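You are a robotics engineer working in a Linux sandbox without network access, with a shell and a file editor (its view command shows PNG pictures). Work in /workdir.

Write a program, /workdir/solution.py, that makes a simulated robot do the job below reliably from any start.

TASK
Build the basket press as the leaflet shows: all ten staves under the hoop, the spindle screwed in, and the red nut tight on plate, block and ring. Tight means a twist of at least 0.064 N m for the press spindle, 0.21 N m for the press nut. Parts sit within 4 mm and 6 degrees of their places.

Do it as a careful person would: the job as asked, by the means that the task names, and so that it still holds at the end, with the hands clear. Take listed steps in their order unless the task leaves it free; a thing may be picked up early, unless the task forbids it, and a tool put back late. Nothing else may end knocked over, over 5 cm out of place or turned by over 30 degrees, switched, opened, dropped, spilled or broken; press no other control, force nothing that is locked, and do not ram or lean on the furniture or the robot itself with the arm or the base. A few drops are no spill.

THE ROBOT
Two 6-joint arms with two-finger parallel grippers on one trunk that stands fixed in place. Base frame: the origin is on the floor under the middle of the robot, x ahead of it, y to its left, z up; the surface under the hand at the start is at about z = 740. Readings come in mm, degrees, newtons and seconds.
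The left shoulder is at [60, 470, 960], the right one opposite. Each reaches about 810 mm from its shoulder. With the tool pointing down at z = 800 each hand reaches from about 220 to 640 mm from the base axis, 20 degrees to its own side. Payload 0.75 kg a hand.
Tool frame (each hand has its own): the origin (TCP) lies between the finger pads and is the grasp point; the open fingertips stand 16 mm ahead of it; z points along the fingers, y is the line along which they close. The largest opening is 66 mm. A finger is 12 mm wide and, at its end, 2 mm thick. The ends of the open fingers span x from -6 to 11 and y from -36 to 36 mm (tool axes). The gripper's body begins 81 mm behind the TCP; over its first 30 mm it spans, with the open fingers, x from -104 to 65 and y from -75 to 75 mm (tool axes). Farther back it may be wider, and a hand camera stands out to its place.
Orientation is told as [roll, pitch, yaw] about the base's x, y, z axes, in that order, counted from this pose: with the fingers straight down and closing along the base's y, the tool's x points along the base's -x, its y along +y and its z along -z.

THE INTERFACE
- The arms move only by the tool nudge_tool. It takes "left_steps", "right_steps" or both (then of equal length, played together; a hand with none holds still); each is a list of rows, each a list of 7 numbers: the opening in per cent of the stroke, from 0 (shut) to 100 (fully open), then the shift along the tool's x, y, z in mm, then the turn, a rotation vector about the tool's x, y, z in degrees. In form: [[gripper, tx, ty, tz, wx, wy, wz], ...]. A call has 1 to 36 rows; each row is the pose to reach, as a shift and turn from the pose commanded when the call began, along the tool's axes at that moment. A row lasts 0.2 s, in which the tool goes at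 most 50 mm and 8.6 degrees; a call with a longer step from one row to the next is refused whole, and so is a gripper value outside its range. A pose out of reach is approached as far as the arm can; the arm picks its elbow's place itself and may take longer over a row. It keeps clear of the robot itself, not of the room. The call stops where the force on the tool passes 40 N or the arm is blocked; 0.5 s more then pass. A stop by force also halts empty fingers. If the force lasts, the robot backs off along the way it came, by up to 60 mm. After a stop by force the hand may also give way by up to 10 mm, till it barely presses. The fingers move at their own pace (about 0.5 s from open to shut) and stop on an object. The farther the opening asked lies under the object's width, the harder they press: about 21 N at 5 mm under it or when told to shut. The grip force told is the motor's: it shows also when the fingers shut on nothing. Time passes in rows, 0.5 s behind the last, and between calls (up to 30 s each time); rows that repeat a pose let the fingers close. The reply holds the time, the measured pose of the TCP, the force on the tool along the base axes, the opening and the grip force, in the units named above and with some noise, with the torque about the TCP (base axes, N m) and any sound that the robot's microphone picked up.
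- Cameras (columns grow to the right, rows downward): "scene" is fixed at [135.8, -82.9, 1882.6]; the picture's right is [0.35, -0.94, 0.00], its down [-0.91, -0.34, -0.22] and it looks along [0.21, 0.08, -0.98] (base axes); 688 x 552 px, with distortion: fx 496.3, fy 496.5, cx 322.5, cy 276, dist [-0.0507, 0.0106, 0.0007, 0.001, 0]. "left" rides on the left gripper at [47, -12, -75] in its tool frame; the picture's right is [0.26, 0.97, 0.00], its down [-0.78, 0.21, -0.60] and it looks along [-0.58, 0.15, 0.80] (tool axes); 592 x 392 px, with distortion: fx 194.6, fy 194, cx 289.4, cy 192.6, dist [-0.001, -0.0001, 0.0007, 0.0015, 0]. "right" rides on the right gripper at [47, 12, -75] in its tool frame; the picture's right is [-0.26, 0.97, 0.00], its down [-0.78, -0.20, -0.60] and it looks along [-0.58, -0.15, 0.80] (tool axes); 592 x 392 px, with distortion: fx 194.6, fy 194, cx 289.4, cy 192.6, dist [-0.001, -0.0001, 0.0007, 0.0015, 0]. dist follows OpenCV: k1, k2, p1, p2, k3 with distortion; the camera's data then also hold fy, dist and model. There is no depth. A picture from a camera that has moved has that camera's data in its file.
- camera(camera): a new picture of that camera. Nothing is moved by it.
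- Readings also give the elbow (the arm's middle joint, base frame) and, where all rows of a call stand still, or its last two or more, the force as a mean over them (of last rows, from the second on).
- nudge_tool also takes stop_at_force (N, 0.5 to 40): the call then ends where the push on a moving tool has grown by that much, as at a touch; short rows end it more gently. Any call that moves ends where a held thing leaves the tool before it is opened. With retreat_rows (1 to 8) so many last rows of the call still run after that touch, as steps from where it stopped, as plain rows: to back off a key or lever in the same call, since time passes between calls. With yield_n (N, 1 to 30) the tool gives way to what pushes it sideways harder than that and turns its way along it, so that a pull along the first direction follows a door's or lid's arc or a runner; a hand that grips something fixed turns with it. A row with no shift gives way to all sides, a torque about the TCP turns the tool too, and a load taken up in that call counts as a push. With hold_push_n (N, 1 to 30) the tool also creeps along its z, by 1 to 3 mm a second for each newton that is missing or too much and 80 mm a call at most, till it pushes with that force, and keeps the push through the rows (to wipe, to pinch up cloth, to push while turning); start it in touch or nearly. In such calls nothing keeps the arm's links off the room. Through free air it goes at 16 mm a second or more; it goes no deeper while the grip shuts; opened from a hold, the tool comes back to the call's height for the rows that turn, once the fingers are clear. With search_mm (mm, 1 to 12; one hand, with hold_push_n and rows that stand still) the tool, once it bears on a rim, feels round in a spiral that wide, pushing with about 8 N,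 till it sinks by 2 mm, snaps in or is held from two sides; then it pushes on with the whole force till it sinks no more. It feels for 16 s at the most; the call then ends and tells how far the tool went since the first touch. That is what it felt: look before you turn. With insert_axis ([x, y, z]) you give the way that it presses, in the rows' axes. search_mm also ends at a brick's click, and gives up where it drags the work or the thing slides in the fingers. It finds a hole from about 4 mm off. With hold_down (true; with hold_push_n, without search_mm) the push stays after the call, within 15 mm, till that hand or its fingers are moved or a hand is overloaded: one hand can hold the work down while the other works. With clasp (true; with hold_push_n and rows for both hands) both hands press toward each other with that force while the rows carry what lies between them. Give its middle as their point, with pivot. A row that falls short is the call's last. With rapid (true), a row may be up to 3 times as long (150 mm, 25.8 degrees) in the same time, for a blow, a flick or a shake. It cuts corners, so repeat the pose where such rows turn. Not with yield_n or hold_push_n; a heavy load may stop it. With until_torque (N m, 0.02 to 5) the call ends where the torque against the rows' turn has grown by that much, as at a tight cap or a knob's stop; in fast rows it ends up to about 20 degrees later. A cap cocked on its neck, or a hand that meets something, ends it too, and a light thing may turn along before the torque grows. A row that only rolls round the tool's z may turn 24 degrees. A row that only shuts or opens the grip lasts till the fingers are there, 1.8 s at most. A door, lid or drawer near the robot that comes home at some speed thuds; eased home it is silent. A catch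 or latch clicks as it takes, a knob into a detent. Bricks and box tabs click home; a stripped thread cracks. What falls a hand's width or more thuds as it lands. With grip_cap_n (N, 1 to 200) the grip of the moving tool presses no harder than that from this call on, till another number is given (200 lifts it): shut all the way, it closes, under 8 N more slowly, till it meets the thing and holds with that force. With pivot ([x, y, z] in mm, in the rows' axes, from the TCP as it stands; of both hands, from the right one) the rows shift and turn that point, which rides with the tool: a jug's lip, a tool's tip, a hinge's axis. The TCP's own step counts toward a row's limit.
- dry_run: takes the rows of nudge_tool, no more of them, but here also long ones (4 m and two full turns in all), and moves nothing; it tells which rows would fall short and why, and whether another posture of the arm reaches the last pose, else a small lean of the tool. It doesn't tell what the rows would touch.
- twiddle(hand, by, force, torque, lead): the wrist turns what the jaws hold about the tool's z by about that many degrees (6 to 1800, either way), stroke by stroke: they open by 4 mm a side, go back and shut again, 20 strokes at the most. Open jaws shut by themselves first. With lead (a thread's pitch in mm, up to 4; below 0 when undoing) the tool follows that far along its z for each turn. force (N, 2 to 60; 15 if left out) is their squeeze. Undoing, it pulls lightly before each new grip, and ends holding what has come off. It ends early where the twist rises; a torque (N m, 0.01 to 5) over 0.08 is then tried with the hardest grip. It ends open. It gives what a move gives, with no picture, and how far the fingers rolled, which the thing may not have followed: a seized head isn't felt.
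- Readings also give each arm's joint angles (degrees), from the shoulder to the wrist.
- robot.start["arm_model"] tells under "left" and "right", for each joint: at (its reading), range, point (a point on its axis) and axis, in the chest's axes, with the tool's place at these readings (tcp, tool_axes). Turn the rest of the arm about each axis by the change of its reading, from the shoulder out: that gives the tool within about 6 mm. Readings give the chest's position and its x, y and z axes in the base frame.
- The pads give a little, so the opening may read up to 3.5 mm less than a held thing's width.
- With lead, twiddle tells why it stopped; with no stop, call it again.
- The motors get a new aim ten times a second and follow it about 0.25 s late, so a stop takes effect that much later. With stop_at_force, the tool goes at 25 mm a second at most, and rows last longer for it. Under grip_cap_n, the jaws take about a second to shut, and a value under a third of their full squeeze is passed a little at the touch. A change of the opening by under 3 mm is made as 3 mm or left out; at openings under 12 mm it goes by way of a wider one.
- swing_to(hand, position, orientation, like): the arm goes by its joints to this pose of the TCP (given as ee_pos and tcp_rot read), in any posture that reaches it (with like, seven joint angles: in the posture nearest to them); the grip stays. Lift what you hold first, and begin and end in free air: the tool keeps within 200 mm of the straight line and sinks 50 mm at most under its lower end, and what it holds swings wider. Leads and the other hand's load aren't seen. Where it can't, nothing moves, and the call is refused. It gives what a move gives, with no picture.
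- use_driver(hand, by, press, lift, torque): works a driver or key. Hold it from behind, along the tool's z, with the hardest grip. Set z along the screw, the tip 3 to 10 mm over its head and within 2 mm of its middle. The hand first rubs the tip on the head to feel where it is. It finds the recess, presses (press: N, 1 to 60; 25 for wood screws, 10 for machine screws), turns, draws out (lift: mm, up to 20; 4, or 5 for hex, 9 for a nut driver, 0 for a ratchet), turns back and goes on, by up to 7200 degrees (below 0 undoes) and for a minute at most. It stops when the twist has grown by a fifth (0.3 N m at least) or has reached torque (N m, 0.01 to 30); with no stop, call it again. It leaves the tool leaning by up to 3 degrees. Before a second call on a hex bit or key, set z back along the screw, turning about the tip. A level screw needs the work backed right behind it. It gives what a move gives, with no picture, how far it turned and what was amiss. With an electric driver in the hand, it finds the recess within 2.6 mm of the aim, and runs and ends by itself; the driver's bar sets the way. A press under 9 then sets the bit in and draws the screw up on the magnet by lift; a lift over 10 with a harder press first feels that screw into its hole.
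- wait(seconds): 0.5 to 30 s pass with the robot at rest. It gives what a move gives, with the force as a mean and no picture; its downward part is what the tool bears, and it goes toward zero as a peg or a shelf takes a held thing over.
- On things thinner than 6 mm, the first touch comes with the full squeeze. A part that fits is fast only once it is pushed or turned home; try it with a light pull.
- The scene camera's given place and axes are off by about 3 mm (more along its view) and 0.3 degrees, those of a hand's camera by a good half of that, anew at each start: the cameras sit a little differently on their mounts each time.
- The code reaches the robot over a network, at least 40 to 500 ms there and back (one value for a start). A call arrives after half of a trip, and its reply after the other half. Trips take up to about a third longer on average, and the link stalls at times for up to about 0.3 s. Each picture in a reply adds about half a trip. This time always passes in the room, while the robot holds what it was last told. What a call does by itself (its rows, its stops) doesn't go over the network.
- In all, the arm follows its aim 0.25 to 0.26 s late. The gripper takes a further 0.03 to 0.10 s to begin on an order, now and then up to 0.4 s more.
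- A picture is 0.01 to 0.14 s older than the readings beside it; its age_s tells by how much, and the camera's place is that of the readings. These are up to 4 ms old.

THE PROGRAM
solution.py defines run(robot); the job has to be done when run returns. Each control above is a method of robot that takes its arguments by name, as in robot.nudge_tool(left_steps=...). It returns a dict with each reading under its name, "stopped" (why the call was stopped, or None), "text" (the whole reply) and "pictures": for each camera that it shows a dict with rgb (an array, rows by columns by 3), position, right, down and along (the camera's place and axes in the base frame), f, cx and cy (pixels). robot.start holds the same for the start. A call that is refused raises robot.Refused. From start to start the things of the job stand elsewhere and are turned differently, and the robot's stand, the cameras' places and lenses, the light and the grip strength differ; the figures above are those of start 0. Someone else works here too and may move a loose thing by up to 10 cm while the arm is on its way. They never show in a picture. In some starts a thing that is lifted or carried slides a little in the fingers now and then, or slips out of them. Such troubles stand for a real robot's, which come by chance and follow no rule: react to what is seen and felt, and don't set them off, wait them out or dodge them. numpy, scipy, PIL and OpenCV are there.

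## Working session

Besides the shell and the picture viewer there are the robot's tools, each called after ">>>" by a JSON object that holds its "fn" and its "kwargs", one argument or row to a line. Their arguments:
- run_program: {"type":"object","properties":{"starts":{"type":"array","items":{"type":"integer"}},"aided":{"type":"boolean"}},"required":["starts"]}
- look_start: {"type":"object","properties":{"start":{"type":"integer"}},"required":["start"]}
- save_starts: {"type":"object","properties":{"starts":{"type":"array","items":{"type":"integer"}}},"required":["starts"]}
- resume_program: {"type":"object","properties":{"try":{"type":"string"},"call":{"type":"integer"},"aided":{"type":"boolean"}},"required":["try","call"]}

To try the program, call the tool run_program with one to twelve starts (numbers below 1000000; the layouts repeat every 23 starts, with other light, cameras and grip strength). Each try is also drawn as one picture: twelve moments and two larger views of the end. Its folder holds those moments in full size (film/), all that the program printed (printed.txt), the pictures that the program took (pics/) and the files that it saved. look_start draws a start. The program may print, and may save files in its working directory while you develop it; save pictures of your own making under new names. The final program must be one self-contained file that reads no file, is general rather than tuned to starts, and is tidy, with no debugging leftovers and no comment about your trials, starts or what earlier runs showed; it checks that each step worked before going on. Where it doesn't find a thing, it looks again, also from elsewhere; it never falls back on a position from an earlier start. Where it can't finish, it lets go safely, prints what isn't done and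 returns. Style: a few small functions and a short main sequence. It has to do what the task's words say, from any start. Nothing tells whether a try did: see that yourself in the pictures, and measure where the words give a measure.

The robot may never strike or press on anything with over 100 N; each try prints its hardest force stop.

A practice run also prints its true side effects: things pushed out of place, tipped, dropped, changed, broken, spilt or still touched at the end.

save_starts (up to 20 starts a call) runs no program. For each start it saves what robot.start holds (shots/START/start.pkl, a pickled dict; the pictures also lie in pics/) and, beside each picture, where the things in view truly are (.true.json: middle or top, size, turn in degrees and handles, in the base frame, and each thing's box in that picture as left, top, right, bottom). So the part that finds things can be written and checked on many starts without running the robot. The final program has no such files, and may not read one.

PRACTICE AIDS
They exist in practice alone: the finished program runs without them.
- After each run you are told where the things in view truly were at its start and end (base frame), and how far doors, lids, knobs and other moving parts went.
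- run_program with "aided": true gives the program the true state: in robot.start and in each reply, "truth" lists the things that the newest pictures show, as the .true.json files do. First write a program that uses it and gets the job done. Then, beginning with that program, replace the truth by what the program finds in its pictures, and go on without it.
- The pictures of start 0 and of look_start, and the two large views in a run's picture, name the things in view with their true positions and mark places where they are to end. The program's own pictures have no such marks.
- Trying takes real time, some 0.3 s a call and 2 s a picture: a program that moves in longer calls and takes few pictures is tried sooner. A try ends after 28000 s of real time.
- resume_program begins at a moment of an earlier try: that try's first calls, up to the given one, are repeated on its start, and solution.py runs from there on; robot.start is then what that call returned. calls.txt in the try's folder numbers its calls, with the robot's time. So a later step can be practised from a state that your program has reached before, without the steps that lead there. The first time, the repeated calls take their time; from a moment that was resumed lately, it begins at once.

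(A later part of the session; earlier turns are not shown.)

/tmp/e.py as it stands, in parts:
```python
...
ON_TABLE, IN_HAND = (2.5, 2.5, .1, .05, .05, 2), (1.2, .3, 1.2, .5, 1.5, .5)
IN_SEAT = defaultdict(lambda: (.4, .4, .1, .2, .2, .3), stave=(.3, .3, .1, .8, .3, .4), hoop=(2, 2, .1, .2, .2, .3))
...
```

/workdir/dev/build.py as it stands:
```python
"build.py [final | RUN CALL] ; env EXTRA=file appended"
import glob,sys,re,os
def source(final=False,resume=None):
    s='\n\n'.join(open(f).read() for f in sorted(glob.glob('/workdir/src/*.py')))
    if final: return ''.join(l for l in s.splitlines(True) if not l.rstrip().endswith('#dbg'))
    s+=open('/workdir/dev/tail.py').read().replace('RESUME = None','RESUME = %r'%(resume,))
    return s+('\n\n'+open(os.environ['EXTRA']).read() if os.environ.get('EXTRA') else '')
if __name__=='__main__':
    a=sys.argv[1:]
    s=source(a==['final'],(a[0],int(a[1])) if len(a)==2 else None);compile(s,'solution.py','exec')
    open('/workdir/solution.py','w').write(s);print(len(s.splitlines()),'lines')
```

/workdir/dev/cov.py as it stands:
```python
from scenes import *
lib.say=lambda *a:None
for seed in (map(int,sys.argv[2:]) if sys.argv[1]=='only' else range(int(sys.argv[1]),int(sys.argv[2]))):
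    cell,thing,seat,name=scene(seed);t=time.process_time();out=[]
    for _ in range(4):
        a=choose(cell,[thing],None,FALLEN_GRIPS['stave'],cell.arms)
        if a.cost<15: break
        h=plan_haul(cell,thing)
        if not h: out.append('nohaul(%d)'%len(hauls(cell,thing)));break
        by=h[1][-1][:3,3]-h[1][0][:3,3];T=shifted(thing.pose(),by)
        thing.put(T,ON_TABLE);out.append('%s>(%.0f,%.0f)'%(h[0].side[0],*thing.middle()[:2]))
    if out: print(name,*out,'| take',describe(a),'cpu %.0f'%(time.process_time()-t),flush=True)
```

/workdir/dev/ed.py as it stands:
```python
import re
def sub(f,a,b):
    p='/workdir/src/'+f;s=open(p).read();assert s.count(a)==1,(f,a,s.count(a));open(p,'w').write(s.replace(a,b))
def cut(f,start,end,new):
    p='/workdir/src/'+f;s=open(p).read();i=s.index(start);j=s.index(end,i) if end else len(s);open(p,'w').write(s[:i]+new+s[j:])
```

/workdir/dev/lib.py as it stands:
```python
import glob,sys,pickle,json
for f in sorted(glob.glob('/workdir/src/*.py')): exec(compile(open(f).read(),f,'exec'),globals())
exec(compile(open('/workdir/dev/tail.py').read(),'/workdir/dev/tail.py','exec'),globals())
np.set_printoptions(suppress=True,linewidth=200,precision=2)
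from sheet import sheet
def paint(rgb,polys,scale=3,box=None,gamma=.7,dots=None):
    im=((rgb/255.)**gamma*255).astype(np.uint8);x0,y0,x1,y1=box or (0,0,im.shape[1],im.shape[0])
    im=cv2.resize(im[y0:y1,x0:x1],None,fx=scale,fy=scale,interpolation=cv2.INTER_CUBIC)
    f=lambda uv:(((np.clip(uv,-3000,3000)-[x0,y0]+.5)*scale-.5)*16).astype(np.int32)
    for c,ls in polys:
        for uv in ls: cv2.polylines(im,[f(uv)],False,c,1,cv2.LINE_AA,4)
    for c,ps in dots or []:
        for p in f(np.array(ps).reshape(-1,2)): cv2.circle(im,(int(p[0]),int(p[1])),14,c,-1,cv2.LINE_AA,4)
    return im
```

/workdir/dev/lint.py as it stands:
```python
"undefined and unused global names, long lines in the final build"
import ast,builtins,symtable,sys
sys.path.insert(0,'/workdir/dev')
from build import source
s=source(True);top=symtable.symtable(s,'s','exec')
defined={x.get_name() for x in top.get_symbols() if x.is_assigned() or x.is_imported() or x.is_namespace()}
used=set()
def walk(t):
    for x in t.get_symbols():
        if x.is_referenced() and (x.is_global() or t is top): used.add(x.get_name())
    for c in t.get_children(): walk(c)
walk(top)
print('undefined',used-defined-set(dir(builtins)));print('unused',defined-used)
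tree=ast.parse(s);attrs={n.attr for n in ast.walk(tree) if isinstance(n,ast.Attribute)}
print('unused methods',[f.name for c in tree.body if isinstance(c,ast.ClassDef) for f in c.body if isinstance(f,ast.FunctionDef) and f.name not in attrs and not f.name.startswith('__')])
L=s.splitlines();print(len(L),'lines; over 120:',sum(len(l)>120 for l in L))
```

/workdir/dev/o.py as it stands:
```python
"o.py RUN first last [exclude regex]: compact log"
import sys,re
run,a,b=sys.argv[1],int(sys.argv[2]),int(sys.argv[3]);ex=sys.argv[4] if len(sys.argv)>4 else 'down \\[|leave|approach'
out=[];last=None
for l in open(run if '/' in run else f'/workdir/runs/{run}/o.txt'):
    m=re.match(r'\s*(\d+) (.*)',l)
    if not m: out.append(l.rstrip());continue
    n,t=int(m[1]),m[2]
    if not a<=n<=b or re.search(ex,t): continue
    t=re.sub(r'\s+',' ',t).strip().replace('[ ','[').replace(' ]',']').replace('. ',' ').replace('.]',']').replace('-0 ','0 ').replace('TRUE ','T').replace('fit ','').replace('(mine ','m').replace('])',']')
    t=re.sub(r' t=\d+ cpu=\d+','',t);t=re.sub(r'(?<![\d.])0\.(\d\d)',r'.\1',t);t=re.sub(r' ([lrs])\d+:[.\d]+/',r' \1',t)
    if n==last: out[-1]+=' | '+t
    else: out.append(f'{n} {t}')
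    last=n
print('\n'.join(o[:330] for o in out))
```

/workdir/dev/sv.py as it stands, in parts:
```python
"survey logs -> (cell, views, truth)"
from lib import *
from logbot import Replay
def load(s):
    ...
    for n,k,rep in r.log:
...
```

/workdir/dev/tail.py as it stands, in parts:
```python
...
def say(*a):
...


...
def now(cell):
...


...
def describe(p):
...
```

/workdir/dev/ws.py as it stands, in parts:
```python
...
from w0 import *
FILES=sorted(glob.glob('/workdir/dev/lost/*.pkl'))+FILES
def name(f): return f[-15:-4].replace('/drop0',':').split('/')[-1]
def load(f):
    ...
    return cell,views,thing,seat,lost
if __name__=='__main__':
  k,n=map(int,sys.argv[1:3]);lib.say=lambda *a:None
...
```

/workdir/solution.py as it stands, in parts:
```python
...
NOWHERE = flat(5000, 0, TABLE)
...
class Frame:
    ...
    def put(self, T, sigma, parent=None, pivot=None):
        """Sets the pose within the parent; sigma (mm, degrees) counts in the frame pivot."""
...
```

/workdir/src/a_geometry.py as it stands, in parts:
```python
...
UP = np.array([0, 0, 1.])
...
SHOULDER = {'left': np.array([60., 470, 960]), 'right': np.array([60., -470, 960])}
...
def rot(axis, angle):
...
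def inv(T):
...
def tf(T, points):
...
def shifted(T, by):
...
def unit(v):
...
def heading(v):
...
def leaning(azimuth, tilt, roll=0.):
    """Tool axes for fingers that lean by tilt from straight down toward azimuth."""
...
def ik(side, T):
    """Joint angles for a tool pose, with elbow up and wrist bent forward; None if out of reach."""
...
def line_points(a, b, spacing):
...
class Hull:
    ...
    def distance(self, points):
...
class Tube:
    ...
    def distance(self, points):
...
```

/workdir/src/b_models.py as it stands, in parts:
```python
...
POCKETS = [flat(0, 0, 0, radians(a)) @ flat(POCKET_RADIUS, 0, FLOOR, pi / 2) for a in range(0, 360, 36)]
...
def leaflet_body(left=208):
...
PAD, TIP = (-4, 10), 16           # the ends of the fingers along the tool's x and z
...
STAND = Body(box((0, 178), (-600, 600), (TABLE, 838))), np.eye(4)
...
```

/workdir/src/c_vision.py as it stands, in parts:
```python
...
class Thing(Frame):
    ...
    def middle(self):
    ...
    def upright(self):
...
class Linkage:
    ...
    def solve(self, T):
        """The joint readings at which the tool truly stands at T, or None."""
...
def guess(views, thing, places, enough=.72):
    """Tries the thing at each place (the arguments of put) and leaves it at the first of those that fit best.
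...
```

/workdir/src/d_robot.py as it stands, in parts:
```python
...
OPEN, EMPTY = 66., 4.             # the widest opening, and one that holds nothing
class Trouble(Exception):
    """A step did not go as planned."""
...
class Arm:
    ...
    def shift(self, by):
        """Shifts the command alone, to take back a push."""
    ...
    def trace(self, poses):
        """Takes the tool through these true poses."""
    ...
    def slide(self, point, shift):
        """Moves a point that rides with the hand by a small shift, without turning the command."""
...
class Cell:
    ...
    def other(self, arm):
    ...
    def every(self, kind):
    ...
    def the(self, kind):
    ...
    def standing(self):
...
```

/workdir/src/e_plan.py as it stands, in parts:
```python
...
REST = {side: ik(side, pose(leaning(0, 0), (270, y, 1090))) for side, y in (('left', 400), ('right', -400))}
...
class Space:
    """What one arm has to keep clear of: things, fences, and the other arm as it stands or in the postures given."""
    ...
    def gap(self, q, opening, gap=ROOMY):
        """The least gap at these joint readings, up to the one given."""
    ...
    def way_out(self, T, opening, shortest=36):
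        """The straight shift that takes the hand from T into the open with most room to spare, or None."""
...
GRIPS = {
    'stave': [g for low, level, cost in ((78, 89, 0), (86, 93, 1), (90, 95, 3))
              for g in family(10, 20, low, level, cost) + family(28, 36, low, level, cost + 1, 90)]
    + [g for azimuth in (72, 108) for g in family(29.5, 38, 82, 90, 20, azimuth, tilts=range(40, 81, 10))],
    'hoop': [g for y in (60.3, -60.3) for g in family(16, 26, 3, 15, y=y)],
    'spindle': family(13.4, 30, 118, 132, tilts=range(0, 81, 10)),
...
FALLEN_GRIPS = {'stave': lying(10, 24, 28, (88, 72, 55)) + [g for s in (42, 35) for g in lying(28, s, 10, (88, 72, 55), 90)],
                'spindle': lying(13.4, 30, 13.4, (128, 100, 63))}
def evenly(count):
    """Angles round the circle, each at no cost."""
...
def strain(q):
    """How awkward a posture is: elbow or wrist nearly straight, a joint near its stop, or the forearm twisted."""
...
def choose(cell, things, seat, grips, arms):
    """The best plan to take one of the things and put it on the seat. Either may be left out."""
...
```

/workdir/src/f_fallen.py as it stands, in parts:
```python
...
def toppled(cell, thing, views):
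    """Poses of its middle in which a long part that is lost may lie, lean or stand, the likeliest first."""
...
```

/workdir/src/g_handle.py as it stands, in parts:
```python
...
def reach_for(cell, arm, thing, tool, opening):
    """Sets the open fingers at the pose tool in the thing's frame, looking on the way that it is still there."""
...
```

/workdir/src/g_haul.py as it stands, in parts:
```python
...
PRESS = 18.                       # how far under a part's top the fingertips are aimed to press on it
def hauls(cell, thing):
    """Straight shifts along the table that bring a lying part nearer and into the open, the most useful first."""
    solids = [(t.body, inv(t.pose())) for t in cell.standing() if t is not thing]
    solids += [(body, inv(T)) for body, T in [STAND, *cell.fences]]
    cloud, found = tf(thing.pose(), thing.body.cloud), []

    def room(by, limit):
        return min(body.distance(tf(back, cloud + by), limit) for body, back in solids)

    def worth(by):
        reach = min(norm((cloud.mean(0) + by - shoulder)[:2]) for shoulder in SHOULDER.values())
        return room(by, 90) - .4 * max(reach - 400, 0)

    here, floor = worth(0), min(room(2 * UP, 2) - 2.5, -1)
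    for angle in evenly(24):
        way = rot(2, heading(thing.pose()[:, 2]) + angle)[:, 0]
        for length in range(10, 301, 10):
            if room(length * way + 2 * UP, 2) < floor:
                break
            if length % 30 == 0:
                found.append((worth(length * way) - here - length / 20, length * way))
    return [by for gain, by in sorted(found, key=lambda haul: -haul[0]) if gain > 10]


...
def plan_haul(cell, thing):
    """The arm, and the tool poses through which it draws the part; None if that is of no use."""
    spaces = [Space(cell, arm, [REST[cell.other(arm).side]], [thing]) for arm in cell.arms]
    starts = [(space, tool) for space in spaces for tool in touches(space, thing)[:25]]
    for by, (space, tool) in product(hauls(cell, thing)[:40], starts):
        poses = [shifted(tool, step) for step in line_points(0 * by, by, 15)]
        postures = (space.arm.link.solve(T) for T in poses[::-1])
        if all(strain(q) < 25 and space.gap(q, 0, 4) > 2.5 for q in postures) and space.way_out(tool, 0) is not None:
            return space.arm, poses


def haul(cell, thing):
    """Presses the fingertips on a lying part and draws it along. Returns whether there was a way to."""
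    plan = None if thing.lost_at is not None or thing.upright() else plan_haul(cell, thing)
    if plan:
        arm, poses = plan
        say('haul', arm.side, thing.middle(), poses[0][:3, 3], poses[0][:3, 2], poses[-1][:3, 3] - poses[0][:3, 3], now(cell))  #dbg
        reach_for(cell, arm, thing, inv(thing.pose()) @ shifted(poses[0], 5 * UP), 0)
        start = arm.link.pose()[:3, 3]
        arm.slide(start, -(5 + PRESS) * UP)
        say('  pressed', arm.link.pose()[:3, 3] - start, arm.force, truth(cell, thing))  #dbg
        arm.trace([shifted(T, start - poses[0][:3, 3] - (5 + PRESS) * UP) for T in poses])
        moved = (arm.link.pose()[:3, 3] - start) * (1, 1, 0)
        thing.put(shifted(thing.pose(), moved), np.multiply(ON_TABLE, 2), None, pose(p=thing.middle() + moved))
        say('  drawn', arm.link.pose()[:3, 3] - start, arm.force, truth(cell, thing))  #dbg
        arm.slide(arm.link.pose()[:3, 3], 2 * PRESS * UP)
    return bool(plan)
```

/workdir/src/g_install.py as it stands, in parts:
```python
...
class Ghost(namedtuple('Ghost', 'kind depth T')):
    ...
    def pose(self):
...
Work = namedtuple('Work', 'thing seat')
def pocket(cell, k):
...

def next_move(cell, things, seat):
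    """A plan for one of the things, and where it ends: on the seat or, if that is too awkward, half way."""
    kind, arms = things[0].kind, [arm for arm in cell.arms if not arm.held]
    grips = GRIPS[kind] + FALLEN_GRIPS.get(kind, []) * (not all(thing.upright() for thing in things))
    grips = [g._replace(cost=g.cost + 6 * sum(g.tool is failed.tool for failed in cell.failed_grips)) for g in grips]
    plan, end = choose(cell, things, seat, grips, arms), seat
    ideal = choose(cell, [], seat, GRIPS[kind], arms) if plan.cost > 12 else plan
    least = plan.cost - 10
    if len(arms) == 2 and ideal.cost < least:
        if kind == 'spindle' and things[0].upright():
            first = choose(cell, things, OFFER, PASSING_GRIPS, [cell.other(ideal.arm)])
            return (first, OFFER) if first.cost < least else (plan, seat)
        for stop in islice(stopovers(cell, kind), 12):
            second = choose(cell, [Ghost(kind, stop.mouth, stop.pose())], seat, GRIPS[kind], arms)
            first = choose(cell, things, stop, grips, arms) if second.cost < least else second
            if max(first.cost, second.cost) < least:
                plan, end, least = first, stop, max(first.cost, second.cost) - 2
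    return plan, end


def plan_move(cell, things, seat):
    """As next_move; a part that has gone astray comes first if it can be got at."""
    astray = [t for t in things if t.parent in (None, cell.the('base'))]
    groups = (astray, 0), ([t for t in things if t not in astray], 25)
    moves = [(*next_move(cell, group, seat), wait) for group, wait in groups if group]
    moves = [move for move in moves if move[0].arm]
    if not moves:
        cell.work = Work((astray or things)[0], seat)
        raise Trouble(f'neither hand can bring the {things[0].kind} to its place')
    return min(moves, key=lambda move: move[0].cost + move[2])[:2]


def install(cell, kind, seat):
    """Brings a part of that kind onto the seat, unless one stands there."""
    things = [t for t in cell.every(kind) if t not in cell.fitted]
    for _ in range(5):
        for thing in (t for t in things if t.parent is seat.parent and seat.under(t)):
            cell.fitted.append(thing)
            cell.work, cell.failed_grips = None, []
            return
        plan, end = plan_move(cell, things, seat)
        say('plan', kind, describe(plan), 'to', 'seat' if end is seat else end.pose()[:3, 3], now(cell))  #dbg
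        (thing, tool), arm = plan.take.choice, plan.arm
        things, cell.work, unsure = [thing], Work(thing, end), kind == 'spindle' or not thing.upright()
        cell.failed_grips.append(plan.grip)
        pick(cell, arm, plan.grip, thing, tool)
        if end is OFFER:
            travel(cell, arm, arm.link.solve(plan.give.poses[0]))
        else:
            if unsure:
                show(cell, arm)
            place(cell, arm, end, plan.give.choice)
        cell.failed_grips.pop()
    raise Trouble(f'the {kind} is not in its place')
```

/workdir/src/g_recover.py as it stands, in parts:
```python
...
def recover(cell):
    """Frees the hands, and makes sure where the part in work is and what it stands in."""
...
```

```bash
cd /workdir/dev; export OMP_NUM_THREADS=1 OPENBLAS_NUM_THREADS=1; cat > /tmp/e4.py <<'EOF'
import sys; sys.path.insert(0,'/workdir/dev')
from ed import *
cut('g_install.py',"def next_move(","    plan, end = choose(cell, things, seat, grips, arms), seat",'''def usable_grips(cell, things, arms):
    """The grips worth trying on these things; those that have just failed cost more."""
    kind = things[0].kind
    grips = GRIPS[kind]
    if not all(thing.upright() for thing in things):
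        grips = [g for g in grips + FALLEN_GRIPS.get(kind, []) if choose(cell, things, None, [g], arms).arm]
    return [g._replace(cost=g.cost + 6 * sum(g.tool is failed.tool for failed in cell.failed_grips)) for g in grips]


def next_move(cell, things, seat):
    """A plan for one of the things, and where it ends: on the seat or, if that is too awkward, half way."""
    kind, arms = things[0].kind, [arm for arm in cell.arms if not arm.held]
    grips = usable_grips(cell, things, arms)
''')
sub('g_install.py',"    if len(arms) == 2 and ideal.cost < least:","    if grips and len(arms) == 2 and ideal.cost < least:")
EOF
python3 /tmp/e4.py; cat > wp.py <<'EOF'
"planning benchmark on real falls"
from ws import *
lib.say=lambda *a:None
def found(f):
    p='/tmp/found_%s.pkl'%name(f).replace(':','_')
    cell,views,thing,seat,lost=load(f)
    if not any(l[2]>8 for l in lost): return None
    if not os.path.exists(p):
        thing.put(NOWHERE,ON_TABLE);s=guess(views,thing,([T@pose(p=-thing.body.middle),(2.5,2.5,.5,.3,.3,2),None,pose(p=T[:3,3])] for T in islice(toppled(cell,thing,views),6)))
        pickle.dump((s,thing.pose(),min(norm(thing.middle()-l[0]) for l in lost)),open(p,'wb'))
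    s,T,d=pickle.load(open(p,'rb'))
    if d>9: return None
    thing.put(T,ON_TABLE);thing.lost_at=None;thing.depth=0
    for arm in cell.arms: arm.link.q=REST[arm.side].copy();arm.opening=arm.width=OPEN;arm.held=None
    cell.failed_grips=[]
    if not cell.fences: cell.fences=[(leaflet_body(900),cell.the('leaflet').pose())]
    return cell,thing
def attempt(cell,thing,seat):
    out=[]
    for _ in range(3):
        p,end=next_move(cell,[thing],seat);out.append(describe(p)+('' if end is seat else '>'))
        if p.cost<30: return out,True
        h=plan_haul(cell,thing)
        if not h: out.append('nohaul(%d)'%len(hauls(cell,thing)));break
        thing.put(shifted(thing.pose(),h[1][-1][:3,3]-h[1][0][:3,3]),ON_TABLE);out.append('haul(%.0f,%.0f)'%tuple(thing.middle()[:2]))
    return out,False
if __name__=='__main__':
  k,n=map(int,sys.argv[1:3])
  for f in [f for f in FILES if len(sys.argv)<4 or any(a in name(f) for a in sys.argv[3:])][k::n]:
    r=found(f)
    if not r: continue
    cell,thing=r;t0=time.process_time();at=thing.middle();up=thing.pose()[2,:3]
    left=[j for j in (0,4,3,1,2,9,8,7,6,5) if not any(map(pocket(cell,j).under,cell.fitted))]
    out,ok=attempt(cell,thing,pocket(cell,left[0]))
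    if not ok:
        for j,t in zip(left[:-1],[t for t in cell.every('stave') if t not in cell.fitted and t is not thing]):
            t.put(POCKETS[j],IN_SEAT['stave'],cell.the('base'));cell.fitted.append(t)
        more,ok=attempt(cell,thing,pocket(cell,left[-1]));out+=['| end:']+more
    print(name(f),at.round(),abs(up).round(1),*out,'' if ok else 'FAIL','%.0fs'%(time.process_time()-t0),flush=True)
EOF
(python3 wp.py 0 2 > /tmp/s1.txt 2>&1 &); timeout 570 python3 wp.py 1 2 > /tmp/s2.txt 2>&1; sort /tmp/s1.txt /tmp/s2.txt
```

```text
25_490 [437. 185. 754.] [1. 0. 0.] L9/w10/t50/z104/d5  12s
36_165 [662. -46. 745.] [0. 1. 0.] NONE nohaul(8) | end: NONE nohaul(8) FAIL 4s
36_300 [464. 163. 745.] [0. 1. 0.] L17/w28/t70/z78/d0  27s
36_453 [428. 174. 745.] [0. 1. 0.] L18/w28/t50/z96/d5>  23s
36_552 [366. 127. 758.] [0.  1.  0.3] L14/w28/t-70/z88/d9>  20s
36_85 [539.  54. 798.] [0.  1.  0.2] R18/w28/t60/z79/d9>  8s
37_249 [465. 163. 754.] [1. 0. 0.] L7/w10/t70/z61/d5>  19s
37_427 [476. 158. 754.] [1. 0. 0.] L16/w10/t50/z104/d9  45s
40_339 [564. 242. 772.] [0.  0.9 0.4] L4/w28/t70/z78/d0>  22s
40_481 [677. 346. 745.] [0. 1. 0.] NONE haul(662,371) NONE nohaul(0) | end: NONE nohaul(0) FAIL 10s
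40_533 [582. 307. 800.] [0. 0. 1.] L1/w10/t20/z96/d0  1s
41_331 [576. 380. 808.] [0.  0.4 0.9] L6/w10/t20/z96/d0>  33s
41_551 [398. -22. 745.] [0. 1. 0.] NONE haul(284,-233) R7/w28/t60/z95/d0>  24s
42_78 [425.  97. 745.] [0. 1. 0.] NONE haul(306,270) L9/w28/t70/z94/d0  23s
43_266 [541. 363. 754.] [0. 1. 0.] NONE nohaul(0) | end: NONE nohaul(0) FAIL 14s
43_302 [469. 219. 761.] [1.  0.  0.1] NONE nohaul(0) | end: L8/w10/t50/z104/d9  20s
43_371 [524.  82. 798.] [0.  1.  0.2] NONE nohaul(0) | end: NONE nohaul(0) FAIL 22s
43_422 [464. 219. 760.] [1.  0.  0.1] NONE nohaul(27) | end: L3/w10/t60/z62/d0>  26s
47:075 [558. 382. 801.] [0. 0. 1.] L10/w28/t50/z104/d0  1s
47:112 [482. 154. 790.] [0. 0. 1.] L9/w28/t50/z96/d0  1s
47:141 [484. 159. 790.] [0. 0. 1.] L15/w28/t50/z104/d0  1s
50:126 [493. 201. 745.] [0. 1. 0.] L7/w28/t70/z94/d0  14s
50:164 [493. 201. 745.] [0. 1. 0.] L7/w28/t70/z94/d0  11s
50:196 [493. 200. 745.] [0. 1. 0.] L7/w28/t70/z94/d0  9s
54:106 [570. 344. 754.] [1. 0. 0.] NONE nohaul(43) | end: L8/w10/t70/z61/d5>  22s
54:156 [511.  62. 790.] [0. 0. 1.] L6/w10/t40/z109/d0>  6s
57:127 [531. 115. 818.] [0. 0. 1.] L6/w10/t50/z96/d0>  3s
60:109 [586. 202. 773.] [0. 1. 0.] L4/w28/t60/z95/d0  9s
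60:173 [426. 245. 745.] [0. 1. 0.] L9/w28/t60/z95/d0  14s
64:084 [497. 190. 765.] [1. 0. 0.] L16/w10/t70/z94/d0  5s
64:120 [570. 309. 798.] [0. 0. 1.] L2/w10/t30/z97/d0>  6s
64:152 [515. 386. 797.] [0. 0. 1.] L2/w10/t30/z97/d0>  8s
64:193 [378. 226. 745.] [0. 1. 0.] L12/w28/t-60/z89/d0  11s
```

```bash
cd /workdir/dev; export OMP_NUM_THREADS=1 OPENBLAS_NUM_THREADS=1; cat > /tmp/e5.py <<'EOF'
import sys; sys.path.insert(0,'/workdir/dev')
from ed import *
cut('g_install.py',"def plan_move(","def install(",'''def first_move(cell, things, seat):
    """As next_move, but a fallen part that is hard to get at is first drawn into the open."""
    plan, end = next_move(cell, things, seat)
    for _ in range(3):
        if plan.cost < 30 or not any(haul(cell, thing, seat) for thing in things):
            break
        plan, end = next_move(cell, things, seat)
    return plan, end


def plan_move(cell, things, seat):
    """The next move toward the seat; a part that has gone astray comes first if it can be got at."""
    astray = [t for t in things if t.parent in (None, cell.the('base'))]
    groups = (astray, 0), ([t for t in things if t not in astray], 25)
    moves = [(*first_move(cell, group, seat), wait) for group, wait in groups if group]
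    moves = [move for move in moves if move[0].arm]
    if not moves:
        cell.work = Work((astray or things)[0], seat)
        raise Trouble(f'neither hand can bring the {things[0].kind} to its place')
    return min(moves, key=lambda move: move[0].cost + move[2])[:2]


''')
sub('g_haul.py',"def haul(cell, thing):","def haul(cell, thing, seat):")
sub('g_haul.py',"        arm, poses = plan\n","        (arm, poses), cell.work = plan, Work(thing, seat)\n")
sub('g_haul.py',"        arm.slide(arm.link.pose()[:3, 3], 2 * PRESS * UP)\n","        arm.slide(arm.link.pose()[:3, 3], 2 * PRESS * UP)\n        recover(cell)\n")
sub('g_haul.py',"for angle in evenly(24):","for angle in evenly(72):")
sub('g_haul.py',"hauls(cell, thing)[:40]","hauls(cell, thing)[:120]")
EOF
python3 /tmp/e5.py; python3 wp.py 0 1 43_266 42_78 41_551; ls ../runs/040_start42/ck* | head -4; cd ..; python3 dev/o.py 040_start42 76 80
```

```text
41_551 [398. -22. 745.] [0. 1. 0.] NONE haul(290,-270) R7/w28/t60/z95/d0>  20s
42_78 [425.  97. 745.] [0. 1. 0.] NONE haul(307,306) L9/w28/t70/z94/d0  20s
43_266 [541. 363. 754.] [0. 1. 0.] NONE nohaul(0) | end: NONE nohaul(0) FAIL 11s
../runs/040_start42/ck0000.pkl
../runs/040_start42/ck0044.pkl
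../runs/040_start42/ck0059.pkl
../runs/040_start42/ck0078.pkl
77 base 19 .83* l653
78 guess stave .88* | searched .88 None [425.2 97 745.1] [0 -1 0] T[429 97 745] yaw -41 tilt 90 m[-3.8 0 0.1] | POCKET 0 | plan stave L12/w28/t50/z108/d0 to seat
```

```bash
cd /workdir/dev; export OMP_NUM_THREADS=1 OPENBLAS_NUM_THREADS=1; cat > /tmp/q.py <<'EOF'
import sys;sys.path.insert(0,'/workdir/dev')
from wp import *
cell,thing=found([f for f in FILES if '43_266' in f][0])
rack=cell.the('rack');L=inv(rack.pose())@thing.pose();print(tf(L,[(0,0,0),(0,0,100)]))
for t in cell.standing():
    d=t.body.distance(tf(inv(t.pose())@thing.pose(),thing.body.cloud),90)
    if d<90: print(t.kind,round(d,1))
print([round(b.distance(tf(inv(T)@thing.pose(),thing.body.cloud),90)) for b,T in cell.fences],cell.the('base').pose()[:3,3],rack.pose()[:3,3],heading(rack.pose()[:,0])*57.3)
EOF
python3 /tmp/q.py; cd ..; python3 dev/build.py 040_start42 78
```

```text
[[-23.36  12.11  14.68]
 [ 75.04  -5.74  14.78]]
rack -0.2
stave 44.7
stave 16.2
stave 16.2
stave 45.3
stave 10.1
stave -0.0
[90, 90] [539.56  86.17 740.33] [533.95 337.65 739.31] 67.65299726926374
2378 lines
```

```bash
cd /workdir/dev; export OMP_NUM_THREADS=1 OPENBLAS_NUM_THREADS=1; cat > /tmp/e6.py <<'EOF'
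import sys; sys.path.insert(0,'/workdir/dev')
from ed import *
cut('g_haul.py',"    cloud, found = tf(thing","    for angle in evenly(72)",'''    cloud, axis, found = tf(thing.pose(), thing.body.cloud), tf(thing.pose(), np.linspace(0, thing.body.high * UP, 4)), []

    def room(points, limit):
        return min(body.distance(tf(back, points), limit) for body, back in solids)

    def worth(points):
        reach = min(norm((points.mean(0) - shoulder)[:2]) for shoulder in SHOULDER.values())
        return np.mean([room(point[None], 100) for point in points]) - .4 * max(reach - 400, 0)

    here, floor = worth(axis), min(room(cloud + 2 * UP, 2) - 2.5, -1)
''')
sub('g_haul.py',"room(length * way + 2 * UP, 2) < floor","room(cloud + length * way + 2 * UP, 2) < floor")
sub('g_haul.py',"worth(length * way) - here - length / 20","worth(axis + length * way) - here - length / 30")
sub('g_haul.py',"if gain > 10]","if gain > 5]")
EOF
python3 /tmp/e6.py; python3 wp.py 0 1 43_266 42_78 41_551 40_481 43_302;  cd ..; python3 dev/build.py 040_start42 78
```

```text
40_481 [677. 346. 745.] [0. 1. 0.] NONE haul(657,368) NONE haul(647,396) NONE haul(641,425) | end: L21/w28/t80/z77/d0  36s
41_551 [398. -22. 745.] [0. 1. 0.] NONE haul(299,-172) R7/w28/t60/z95/d0>  18s
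42_78 [425.  97. 745.] [0. 1. 0.] NONE haul(311,236) L11/w28/t70/z78/d0  16s
43_266 [541. 363. 754.] [0. 1. 0.] NONE nohaul(1) | end: NONE haul(495,252) L18/w28/t90/z89/d0  23s
43_302 [469. 219. 761.] [1.  0.  0.1] NONE nohaul(0) | end: L8/w10/t50/z104/d9  14s
2378 lines
```

>>> {"fn": "resume_program", "kwargs": {
  "try": "040_start42",
  "call": 78,
  "aided": true
}}

```text
start 42: the program ran to its end; ended at 2087 s after 1031 calls; force stops 0; side effects: none; picture: runs/042_start42/film.png
truly, at the start (base frame, mm): oak stave middle [468.0, 409.0, 800.0], turned -96.0 degrees; oak stave middle [464.0, 367.0, 800.0], turned -96.0 degrees; oak stave middle [460.0, 326.0, 800.0], turned -96.0 degrees; oak stave middle [456.0, 284.0, 800.0], turned -96.0 degrees; oak stave middle [452.0, 242.0, 800.0], turned -96.0 degrees; oak stave middle [548.0, 401.0, 800.0], turned -96.0 degrees; oak stave middle [544.0, 359.0, 800.0], turned -96.0 degrees; oak stave middle [540.0, 318.0, 800.0], turned -96.0 degrees; oak stave middle [535.0, 276.0, 800.0], turned -96.0 degrees; oak stave middle [531.0, 234.0, 800.0], turned -96.0 degrees; basket hoop middle [369.0, -122.0, 749.0], turned -144.0 degrees; press plate middle [617.0, -148.0, 784.0], turned -70.0 degrees; pressure block middle [584.0, -320.0, 751.0], turned 83.0 degrees; thrust ring middle [303.0, -288.0, 745.0], turned 79.0 degrees; press spindle middle [449.0, -338.0, 819.0], turned -103.0 degrees; press nut middle [377.0, 52.0, 753.0], turned 19.0 degrees
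truly, at the end (base frame, mm): oak stave middle [499.0, 1.0, 832.0], turned 126.0 degrees; oak stave middle [527.0, -19.0, 832.0], turned 162.0 degrees; oak stave middle [592.0, 69.0, 832.0], turned 126.0 degrees; oak stave middle [527.0, 90.0, 832.0], turned -161.0 degrees; oak stave middle [600.0, 35.0, 832.0], turned -90.0 degrees; oak stave middle [500.0, 67.0, 832.0], turned -126.0 degrees; oak stave middle [487.0, 35.0, 832.0], turned 90.0 degrees; oak stave middle [563.0, -20.0, 832.0], turned 18.0 degrees; oak stave middle [563.0, 90.0, 832.0], turned 162.0 degrees; oak stave middle [591.0, 2.0, 832.0], turned 54.0 degrees; basket hoop middle [546.0, 35.0, 876.0], turned -126.0 degrees; press plate middle [544.0, 35.0, 826.0], turned -87.0 degrees; pressure block middle [545.0, 36.0, 881.0], turned 54.0 degrees; thrust ring middle [545.0, 35.0, 897.0], turned -14.0 degrees; press nut middle [545.0, 35.0, 915.0], turned 49.0 degrees; pressure gauge middle [468.0, 520.0, 790.0], turned -90.0 degrees
The press is built.
```

```bash
cd /workdir; python3 dev/o.py 042_start42 78 135 'down \[|leave|approach|fit' | cut -c1-260 | head -24; grep -c TROUBLE runs/042_start42/o.txt
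```

```text
78 STEP the first five staves | POCKET 0 | haul left [425.2 97 745.1] [430.1 91.9 767.5] [0.1 -0.1 -1] [-119 173 0]
89 pressed [4.1 -4.8 -5.5] [-6.3 6.8 22.5] T[429 97 745] yaw -41 tilt 90 m[-2.9 0.7 0]
90 drawn [-111.4 155.1 -13.9] [5 -9.3 7.8] T[455 284 800] yaw -96 tilt 0 m[-140.3 -31.2 -55]
116 guess stave .77* | searched .77 None [407.1 114.3 753.9] [1 0 0] T[410 114 754] yaw -42 tilt 90 m[-2.9 0.3 -0.1] | plan stave L4/w10/t60/z62/d0 to [522.9 90.7 782.2]
126 gripped 8.9 miss [0.4 -0.3 0.7] [-0.9 -0.4 -0.3]
129 in hand [1.7 -1.1 -0.5 -3.7 -1.2 -1.7] T[432 131 780] yaw -52 tilt 90 m[-3.4 -1.6 1.1]
133 shown [1.5 -0.7 2.3 -3.9 -0.4 -1.8] T[384 -2 887] yaw -169 tilt 1 m[-1.6 1.2 -0.5]
0
```

```bash
cd /workdir/dev; export OMP_NUM_THREADS=1 OPENBLAS_NUM_THREADS=1; rm ../src/g_haul.py; cat > ../src/g_shove.py <<'EOF'
# ---------------------------------------------------------------- pushing a fallen part into the open

RUN_UP = 16.                      # how far behind the part the fingertips are set down


def shoves(cell, thing):
    """Pushes that bring a lying part nearer and into the open: their gain, starting point and shift."""
    solids = [(t.body, inv(t.pose())) for t in cell.standing() if t is not thing]
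    solids += [(body, inv(T)) for body, T in [STAND, *cell.fences]]
    cloud, axis = tf(thing.pose(), thing.body.cloud), tf(thing.pose(), np.linspace(0, thing.body.high * UP, 4))
    middle, along = np.r_[thing.middle()[:2], cloud[:, 2].min() + 3.5], heading(thing.pose()[:, 2])

    def room(points, limit):
        return min(body.distance(tf(back, points), limit) for body, back in solids)

    def worth(points):
        reach = min(norm((points.mean(0) - shoulder)[:2]) for shoulder in SHOULDER.values())
        return np.mean([room(point[None], 100) for point in points]) - .4 * max(reach - 400, 0)

    floor = min(room(cloud + 2 * UP, 2) - 2.5, -1)
    for side, skew in product(evenly(4), radians(range(-24, 25, 6))):
        normal, way = rot(2, along + side)[:, 0], rot(2, along + side + skew)[:, 0]
        start = middle - ((middle - cloud) @ normal).max() * normal - RUN_UP * way
        start += (0 if round(sin(side)) == 0 else ((middle - cloud) @ normal).max()) * (normal - way)
        for length in range(10, 151, 10):
            if room(cloud + length * way + 2 * UP, 2) < floor:
                break
            if length % 30 == 0:
                yield worth(axis + length * way) - worth(axis) - 20 * abs(skew), start, (length + RUN_UP) * way


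def plan_shove(cell, thing):
    """The arm, and the tool poses through which its shut fingers push the part; None if that is of no use."""
    spaces = [[Space(cell, arm, [REST[cell.other(arm).side]], without) for without in ([], [thing])] for arm in cell.arms]
    attitudes = sorted(product(range(-40, 41, 20), range(0, 51, 10), range(-90, 91, 30)), key=norm)
    for gain, start, by in sorted((s for s in shoves(cell, thing) if s[0] > 5), key=lambda s: -s[0]):
        for (turn, tilt, roll), (before, during) in product(attitudes, spaces):
            arm = before.arm
            R = leaning(heading(start + by / 2 - SHOULDER[arm.side]) + radians(turn), radians(tilt), radians(roll))
            tool = pose(R, start - R @ (np.mean(PAD), 0, TIP) + abs(R[2, 0]) * np.ptp(PAD) / 2 * UP)
            poses = [shifted(tool, step) for step in line_points(0 * by, by, 15)]
            if max(strain(ik(arm.side, T)) for T in (tool, poses[-1])) < 20 and all(
                    (q := arm.link.solve(T)) is not None and (before if T is poses[0] else during).gap(q, 0, 2) > 1.5
                    for T in poses) and before.way_out(tool, 0, 45) is not None:
                return arm, poses


def shove(cell, thing, seat):
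    """Pushes a lying part to a better place, and finds it there. Returns whether there was a way to."""
    plan = None if thing.lost_at is not None or thing.upright() else plan_shove(cell, thing)
    if plan:
        (arm, poses), cell.work = plan, Work(thing, seat)
        by = poses[-1][:3, 3] - poses[0][:3, 3]
        say('shove', arm.side, thing.middle(), poses[0][:3, 3], poses[0][:3, 2], by, now(cell))  #dbg
        reach_for(cell, arm, thing, inv(thing.pose()) @ poses[0], 0)
        offset = arm.link.pose()[:3, 3] - poses[0][:3, 3]
        arm.trace([shifted(T, offset - 2 * UP) for T in poses[1:]])
        say('  shoved', arm.link.pose()[:3, 3] - poses[-1][:3, 3], arm.force)  #dbg
        T = shifted(thing.pose(), by - RUN_UP / 2 * unit(by))
        thing.put(T, np.multiply(ON_TABLE, 2), None, pose(p=tf(T, thing.body.middle)))
        recover(cell)
    return bool(plan)
EOF
cat > /tmp/e7.py <<'EOF'
import sys; sys.path.insert(0,'/workdir/dev')
from ed import *
sub('g_install.py',"any(haul(cell","any(shove(cell")
sub('g_install.py',"is first drawn into the open","is first pushed into the open")
sub('g_shove.py',"""        start = middle - ((middle - cloud) @ normal).max() * normal - RUN_UP * way
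        start += (0 if round(sin(side)) == 0 else ((middle - cloud) @ normal).max()) * (normal - way)
""","""        behind = ((middle - cloud) @ normal).max()
        start = middle - behind * normal + min(behind, 14) * (normal - way) - RUN_UP * way
""")
EOF
python3 /tmp/e7.py; sed -i 's/plan_haul/plan_shove/; s/len(hauls(cell,thing))/len([s for s in shoves(cell,thing) if s[0]>5])/' wp.py cov.py; (timeout 500 python3 cov.py only 0 8 14 20 21 33 37 39 40 42 44 30 > /tmp/c1.txt 2>&1 &) ; timeout 560 python3 wp.py 0 1 43_266 42_78 41_551 40_481 43_302 43_371; cat /tmp/c1.txt
```

```text
40_481 [677. 346. 745.] [0. 1. 0.] NONE nohaul(6) | end: NONE haul(653,479) L19/w28/t90/z105/d9  39s
41_551 [398. -22. 745.] [0. 1. 0.] NONE haul(379,-127) R9/w28/t80/z93/d0>  33s
42_78 [425.  97. 745.] [0. 1. 0.] NONE haul(299,205) L9/w28/t70/z94/d0  16s
43_266 [541. 363. 754.] [0. 1. 0.] NONE nohaul(0) | end: NONE nohaul(0) FAIL 7s
43_302 [469. 219. 761.] [1.  0.  0.1] NONE nohaul(0) | end: L8/w10/t50/z104/d9  13s
43_371 [524.  82. 798.] [0.  1.  0.2] NONE nohaul(0) | end: NONE nohaul(0) FAIL 13s
0 24/418 k7 flat (542,150) yaw 173 l>(385,204) | take L5/w28/t70/z94 cpu 2
8 24/388 k5 flat (403,16) yaw 158 r>(365,42) | take L6/w28/t70/z78 cpu 68
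14 34/118 k3 flat (424,-73) yaw 94 r>(421,-209) | take R6/w28/t80/z93 cpu 12
20 29/407 k7 edge (654,163) yaw 36 nohaul(68) | take NONE cpu 12
21 32/182 k1 edge (553,163) yaw 39 nohaul(0) | take NONE cpu 1
33 25/455 k5 flat (626,164) yaw 87 l>(628,210) l>(653,374) nohaul(0) | take NONE cpu 10
37 32/120 k4 edge (624,149) yaw 47 nohaul(1) | take NONE cpu 1
```

```bash
cd /workdir/dev; export OMP_NUM_THREADS=1 OPENBLAS_NUM_THREADS=1; sed -i 's/radians(range(-24, 25, 6))/radians(range(-25, 26, 5))/; s/for length in range(10, 151, 10):/for length in range(10, 181, 10):/; s/- worth(axis) - 20 \* abs(skew), start/- worth(axis) - length * abs(skew) \/ 8, start/' ../src/g_shove.py; timeout 560 python3 wp.py 0 1 43_266 42_78;  cd ..; python3 dev/build.py 040_start42 78; cat >> solution.py <<'EOF'


STEPS = {k: (lambda cell: install(cell, 'stave', pocket(cell, 0))) for k in ['the first five staves']} | {k: (lambda cell: None) for k in list(STEPS)[2:]}
EOF
```

```text
42_78 [425.  97. 745.] [0. 1. 0.] NONE haul(301,248) L8/w28/t60/z95/d0  20s
43_266 [541. 363. 754.] [0. 1. 0.] NONE nohaul(3) | end: NONE haul(477,210) L14/w28/t70/z61/d0  25s
2369 lines
```

```bash
cd /workdir; cat > dev/x_one.py <<'EOF'
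class Done(BaseException):
    pass


_install, _run = install, run


def install(cell, kind, seat):
    _install(cell, kind, seat)
    raise Done


def run(robot):
    try:
        _run(robot)
    except Done:
        pass
EOF
EXTRA=dev/x_one.py python3 dev/build.py 040_start42 78
```

```text
2388 lines
```

>>> {"fn": "resume_program", "kwargs": {
  "try": "040_start42",
  "call": 78,
  "aided": true
}}

```text
start 42: the program ran to its end; ended at 503 s after 89 calls; force stops 0; side effects: none; picture: runs/043_start42/film.png
truly, at the start (base frame, mm): oak stave middle [468.0, 409.0, 800.0], turned -96.0 degrees; oak stave middle [464.0, 367.0, 800.0], turned -96.0 degrees; oak stave middle [460.0, 326.0, 800.0], turned -96.0 degrees; oak stave middle [456.0, 284.0, 800.0], turned -96.0 degrees; oak stave middle [452.0, 242.0, 800.0], turned -96.0 degrees; oak stave middle [548.0, 401.0, 800.0], turned -96.0 degrees; oak stave middle [544.0, 359.0, 800.0], turned -96.0 degrees; oak stave middle [540.0, 318.0, 800.0], turned -96.0 degrees; oak stave middle [535.0, 276.0, 800.0], turned -96.0 degrees; oak stave middle [531.0, 234.0, 800.0], turned -96.0 degrees; basket hoop middle [369.0, -122.0, 749.0], turned -144.0 degrees; press plate middle [617.0, -148.0, 784.0], turned -70.0 degrees; pressure block middle [584.0, -320.0, 751.0], turned 83.0 degrees; thrust ring middle [303.0, -288.0, 745.0], turned 79.0 degrees; press spindle middle [449.0, -338.0, 819.0], turned -103.0 degrees; press nut middle [377.0, 52.0, 753.0], turned 19.0 degrees
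truly, at the end (base frame, mm): oak stave middle [468.0, 410.0, 800.0], turned -96.0 degrees; oak stave middle [464.0, 368.0, 800.0], turned -96.0 degrees; oak stave middle [459.0, 326.0, 800.0], turned -96.0 degrees; oak stave middle [455.0, 284.0, 800.0], turned -96.0 degrees; oak stave middle [602.0, 35.0, 832.0], turned 90.0 degrees; oak stave middle [548.0, 401.0, 800.0], turned -96.0 degrees; oak stave middle [543.0, 359.0, 800.0], turned -96.0 degrees; oak stave middle [539.0, 318.0, 800.0], turned -96.0 degrees; oak stave middle [534.0, 276.0, 800.0], turned -96.0 degrees; oak stave middle [530.0, 234.0, 800.0], turned -96.0 degrees; basket hoop middle [369.0, -122.0, 749.0], turned -144.0 degrees; press plate middle [617.0, -148.0, 784.0], turned -70.0 degrees; pressure block middle [584.0, -320.0, 751.0], turned 83.0 degrees; press spindle middle [449.0, -338.0, 819.0], turned -103.0 degrees; press nut middle [373.0, 55.0, 753.0], turned 28.0 degrees; leaflet middle [804.0, 47.0, 873.0], turned -89.0 degrees
```

```bash
cd /workdir; python3 dev/o.py 043_start42 78 175 'down \[|leave|approach|fit|align' | cut -c1-250 | head -24
```

```text
78 STEP the first five staves | POCKET 0 | shove left [425.2 97 745.1] [439.4 78.4 757.4] [0.4 -0.2 -0.9] [-126.3 107.8 0]
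93 shoved [4.1 -6.4 3] [2 -2.8 3.4]
119 guess stave .83* | searched .83 None [303.9 190.9 744.6] [0 -1 0] T[307 192 745] yaw -19 tilt 90 m[-3.1 -1.1 -0.4] | plan stave L8/w28/t60/z95/d0 to seat
132 gripped 26.9 miss [0.1 -0.6 -0.7] [-0.4 -0.7 -0.2]
135 in hand [2.3 -0.9 -1.9 0.9 -0.8 1] T[306 190 788] yaw -18 tilt 91 m[-3.9 -0.5 1.4]
139 shown [1.4 -0.8 -1 0.6 -0.2 0.8] T[384 -1 888] yaw 106 tilt 0 m[-2.4 0.8 -0.5]
161 wiggled [0 0.3 -2 -0.3 0.3 0.2] [4.9 -5.6 -1] T[602 35 832] yaw 90 tilt 1 m[-4 2.4 -1.6]
163 height -2.0 owed 0.0 T[602 35 832] yaw 90 tilt 1 m[-4.2 3.2 -1.6]
167 guess stave .65* .81* | placed [0 0.1 -2.3 -0.3 -0.1 -0.1] T[602 35 832] yaw 90 tilt 0 m[-4.1 2.8 -1.8] | END
```

```bash
cd /workdir; export OMP_NUM_THREADS=1 OPENBLAS_NUM_THREADS=1; python3 dev/lint.py | tail -4; python3 dev/dry.py 5 | cut -c1-200; python3 dev/build.py
```

```text
undefined set()
unused {'run', 'POCKET_RADIUS'}
unused methods []
2210 lines; over 120: 28
5 calls 795 cpu 125 #0  L7/t50>636,20 R39/w30/t60 #3  L6e/t40 #4  L12e/t30/d9 #1  L7/t50 #2  L5/t40/d5 #9  L8/t50/d9>534,-13 R5/t50 #7  L4/t40>545,-46 R4e/t30 #8  L8/t50/d9>534,-13 R5/t40/d5 #5  L8/t5
2369 lines
```

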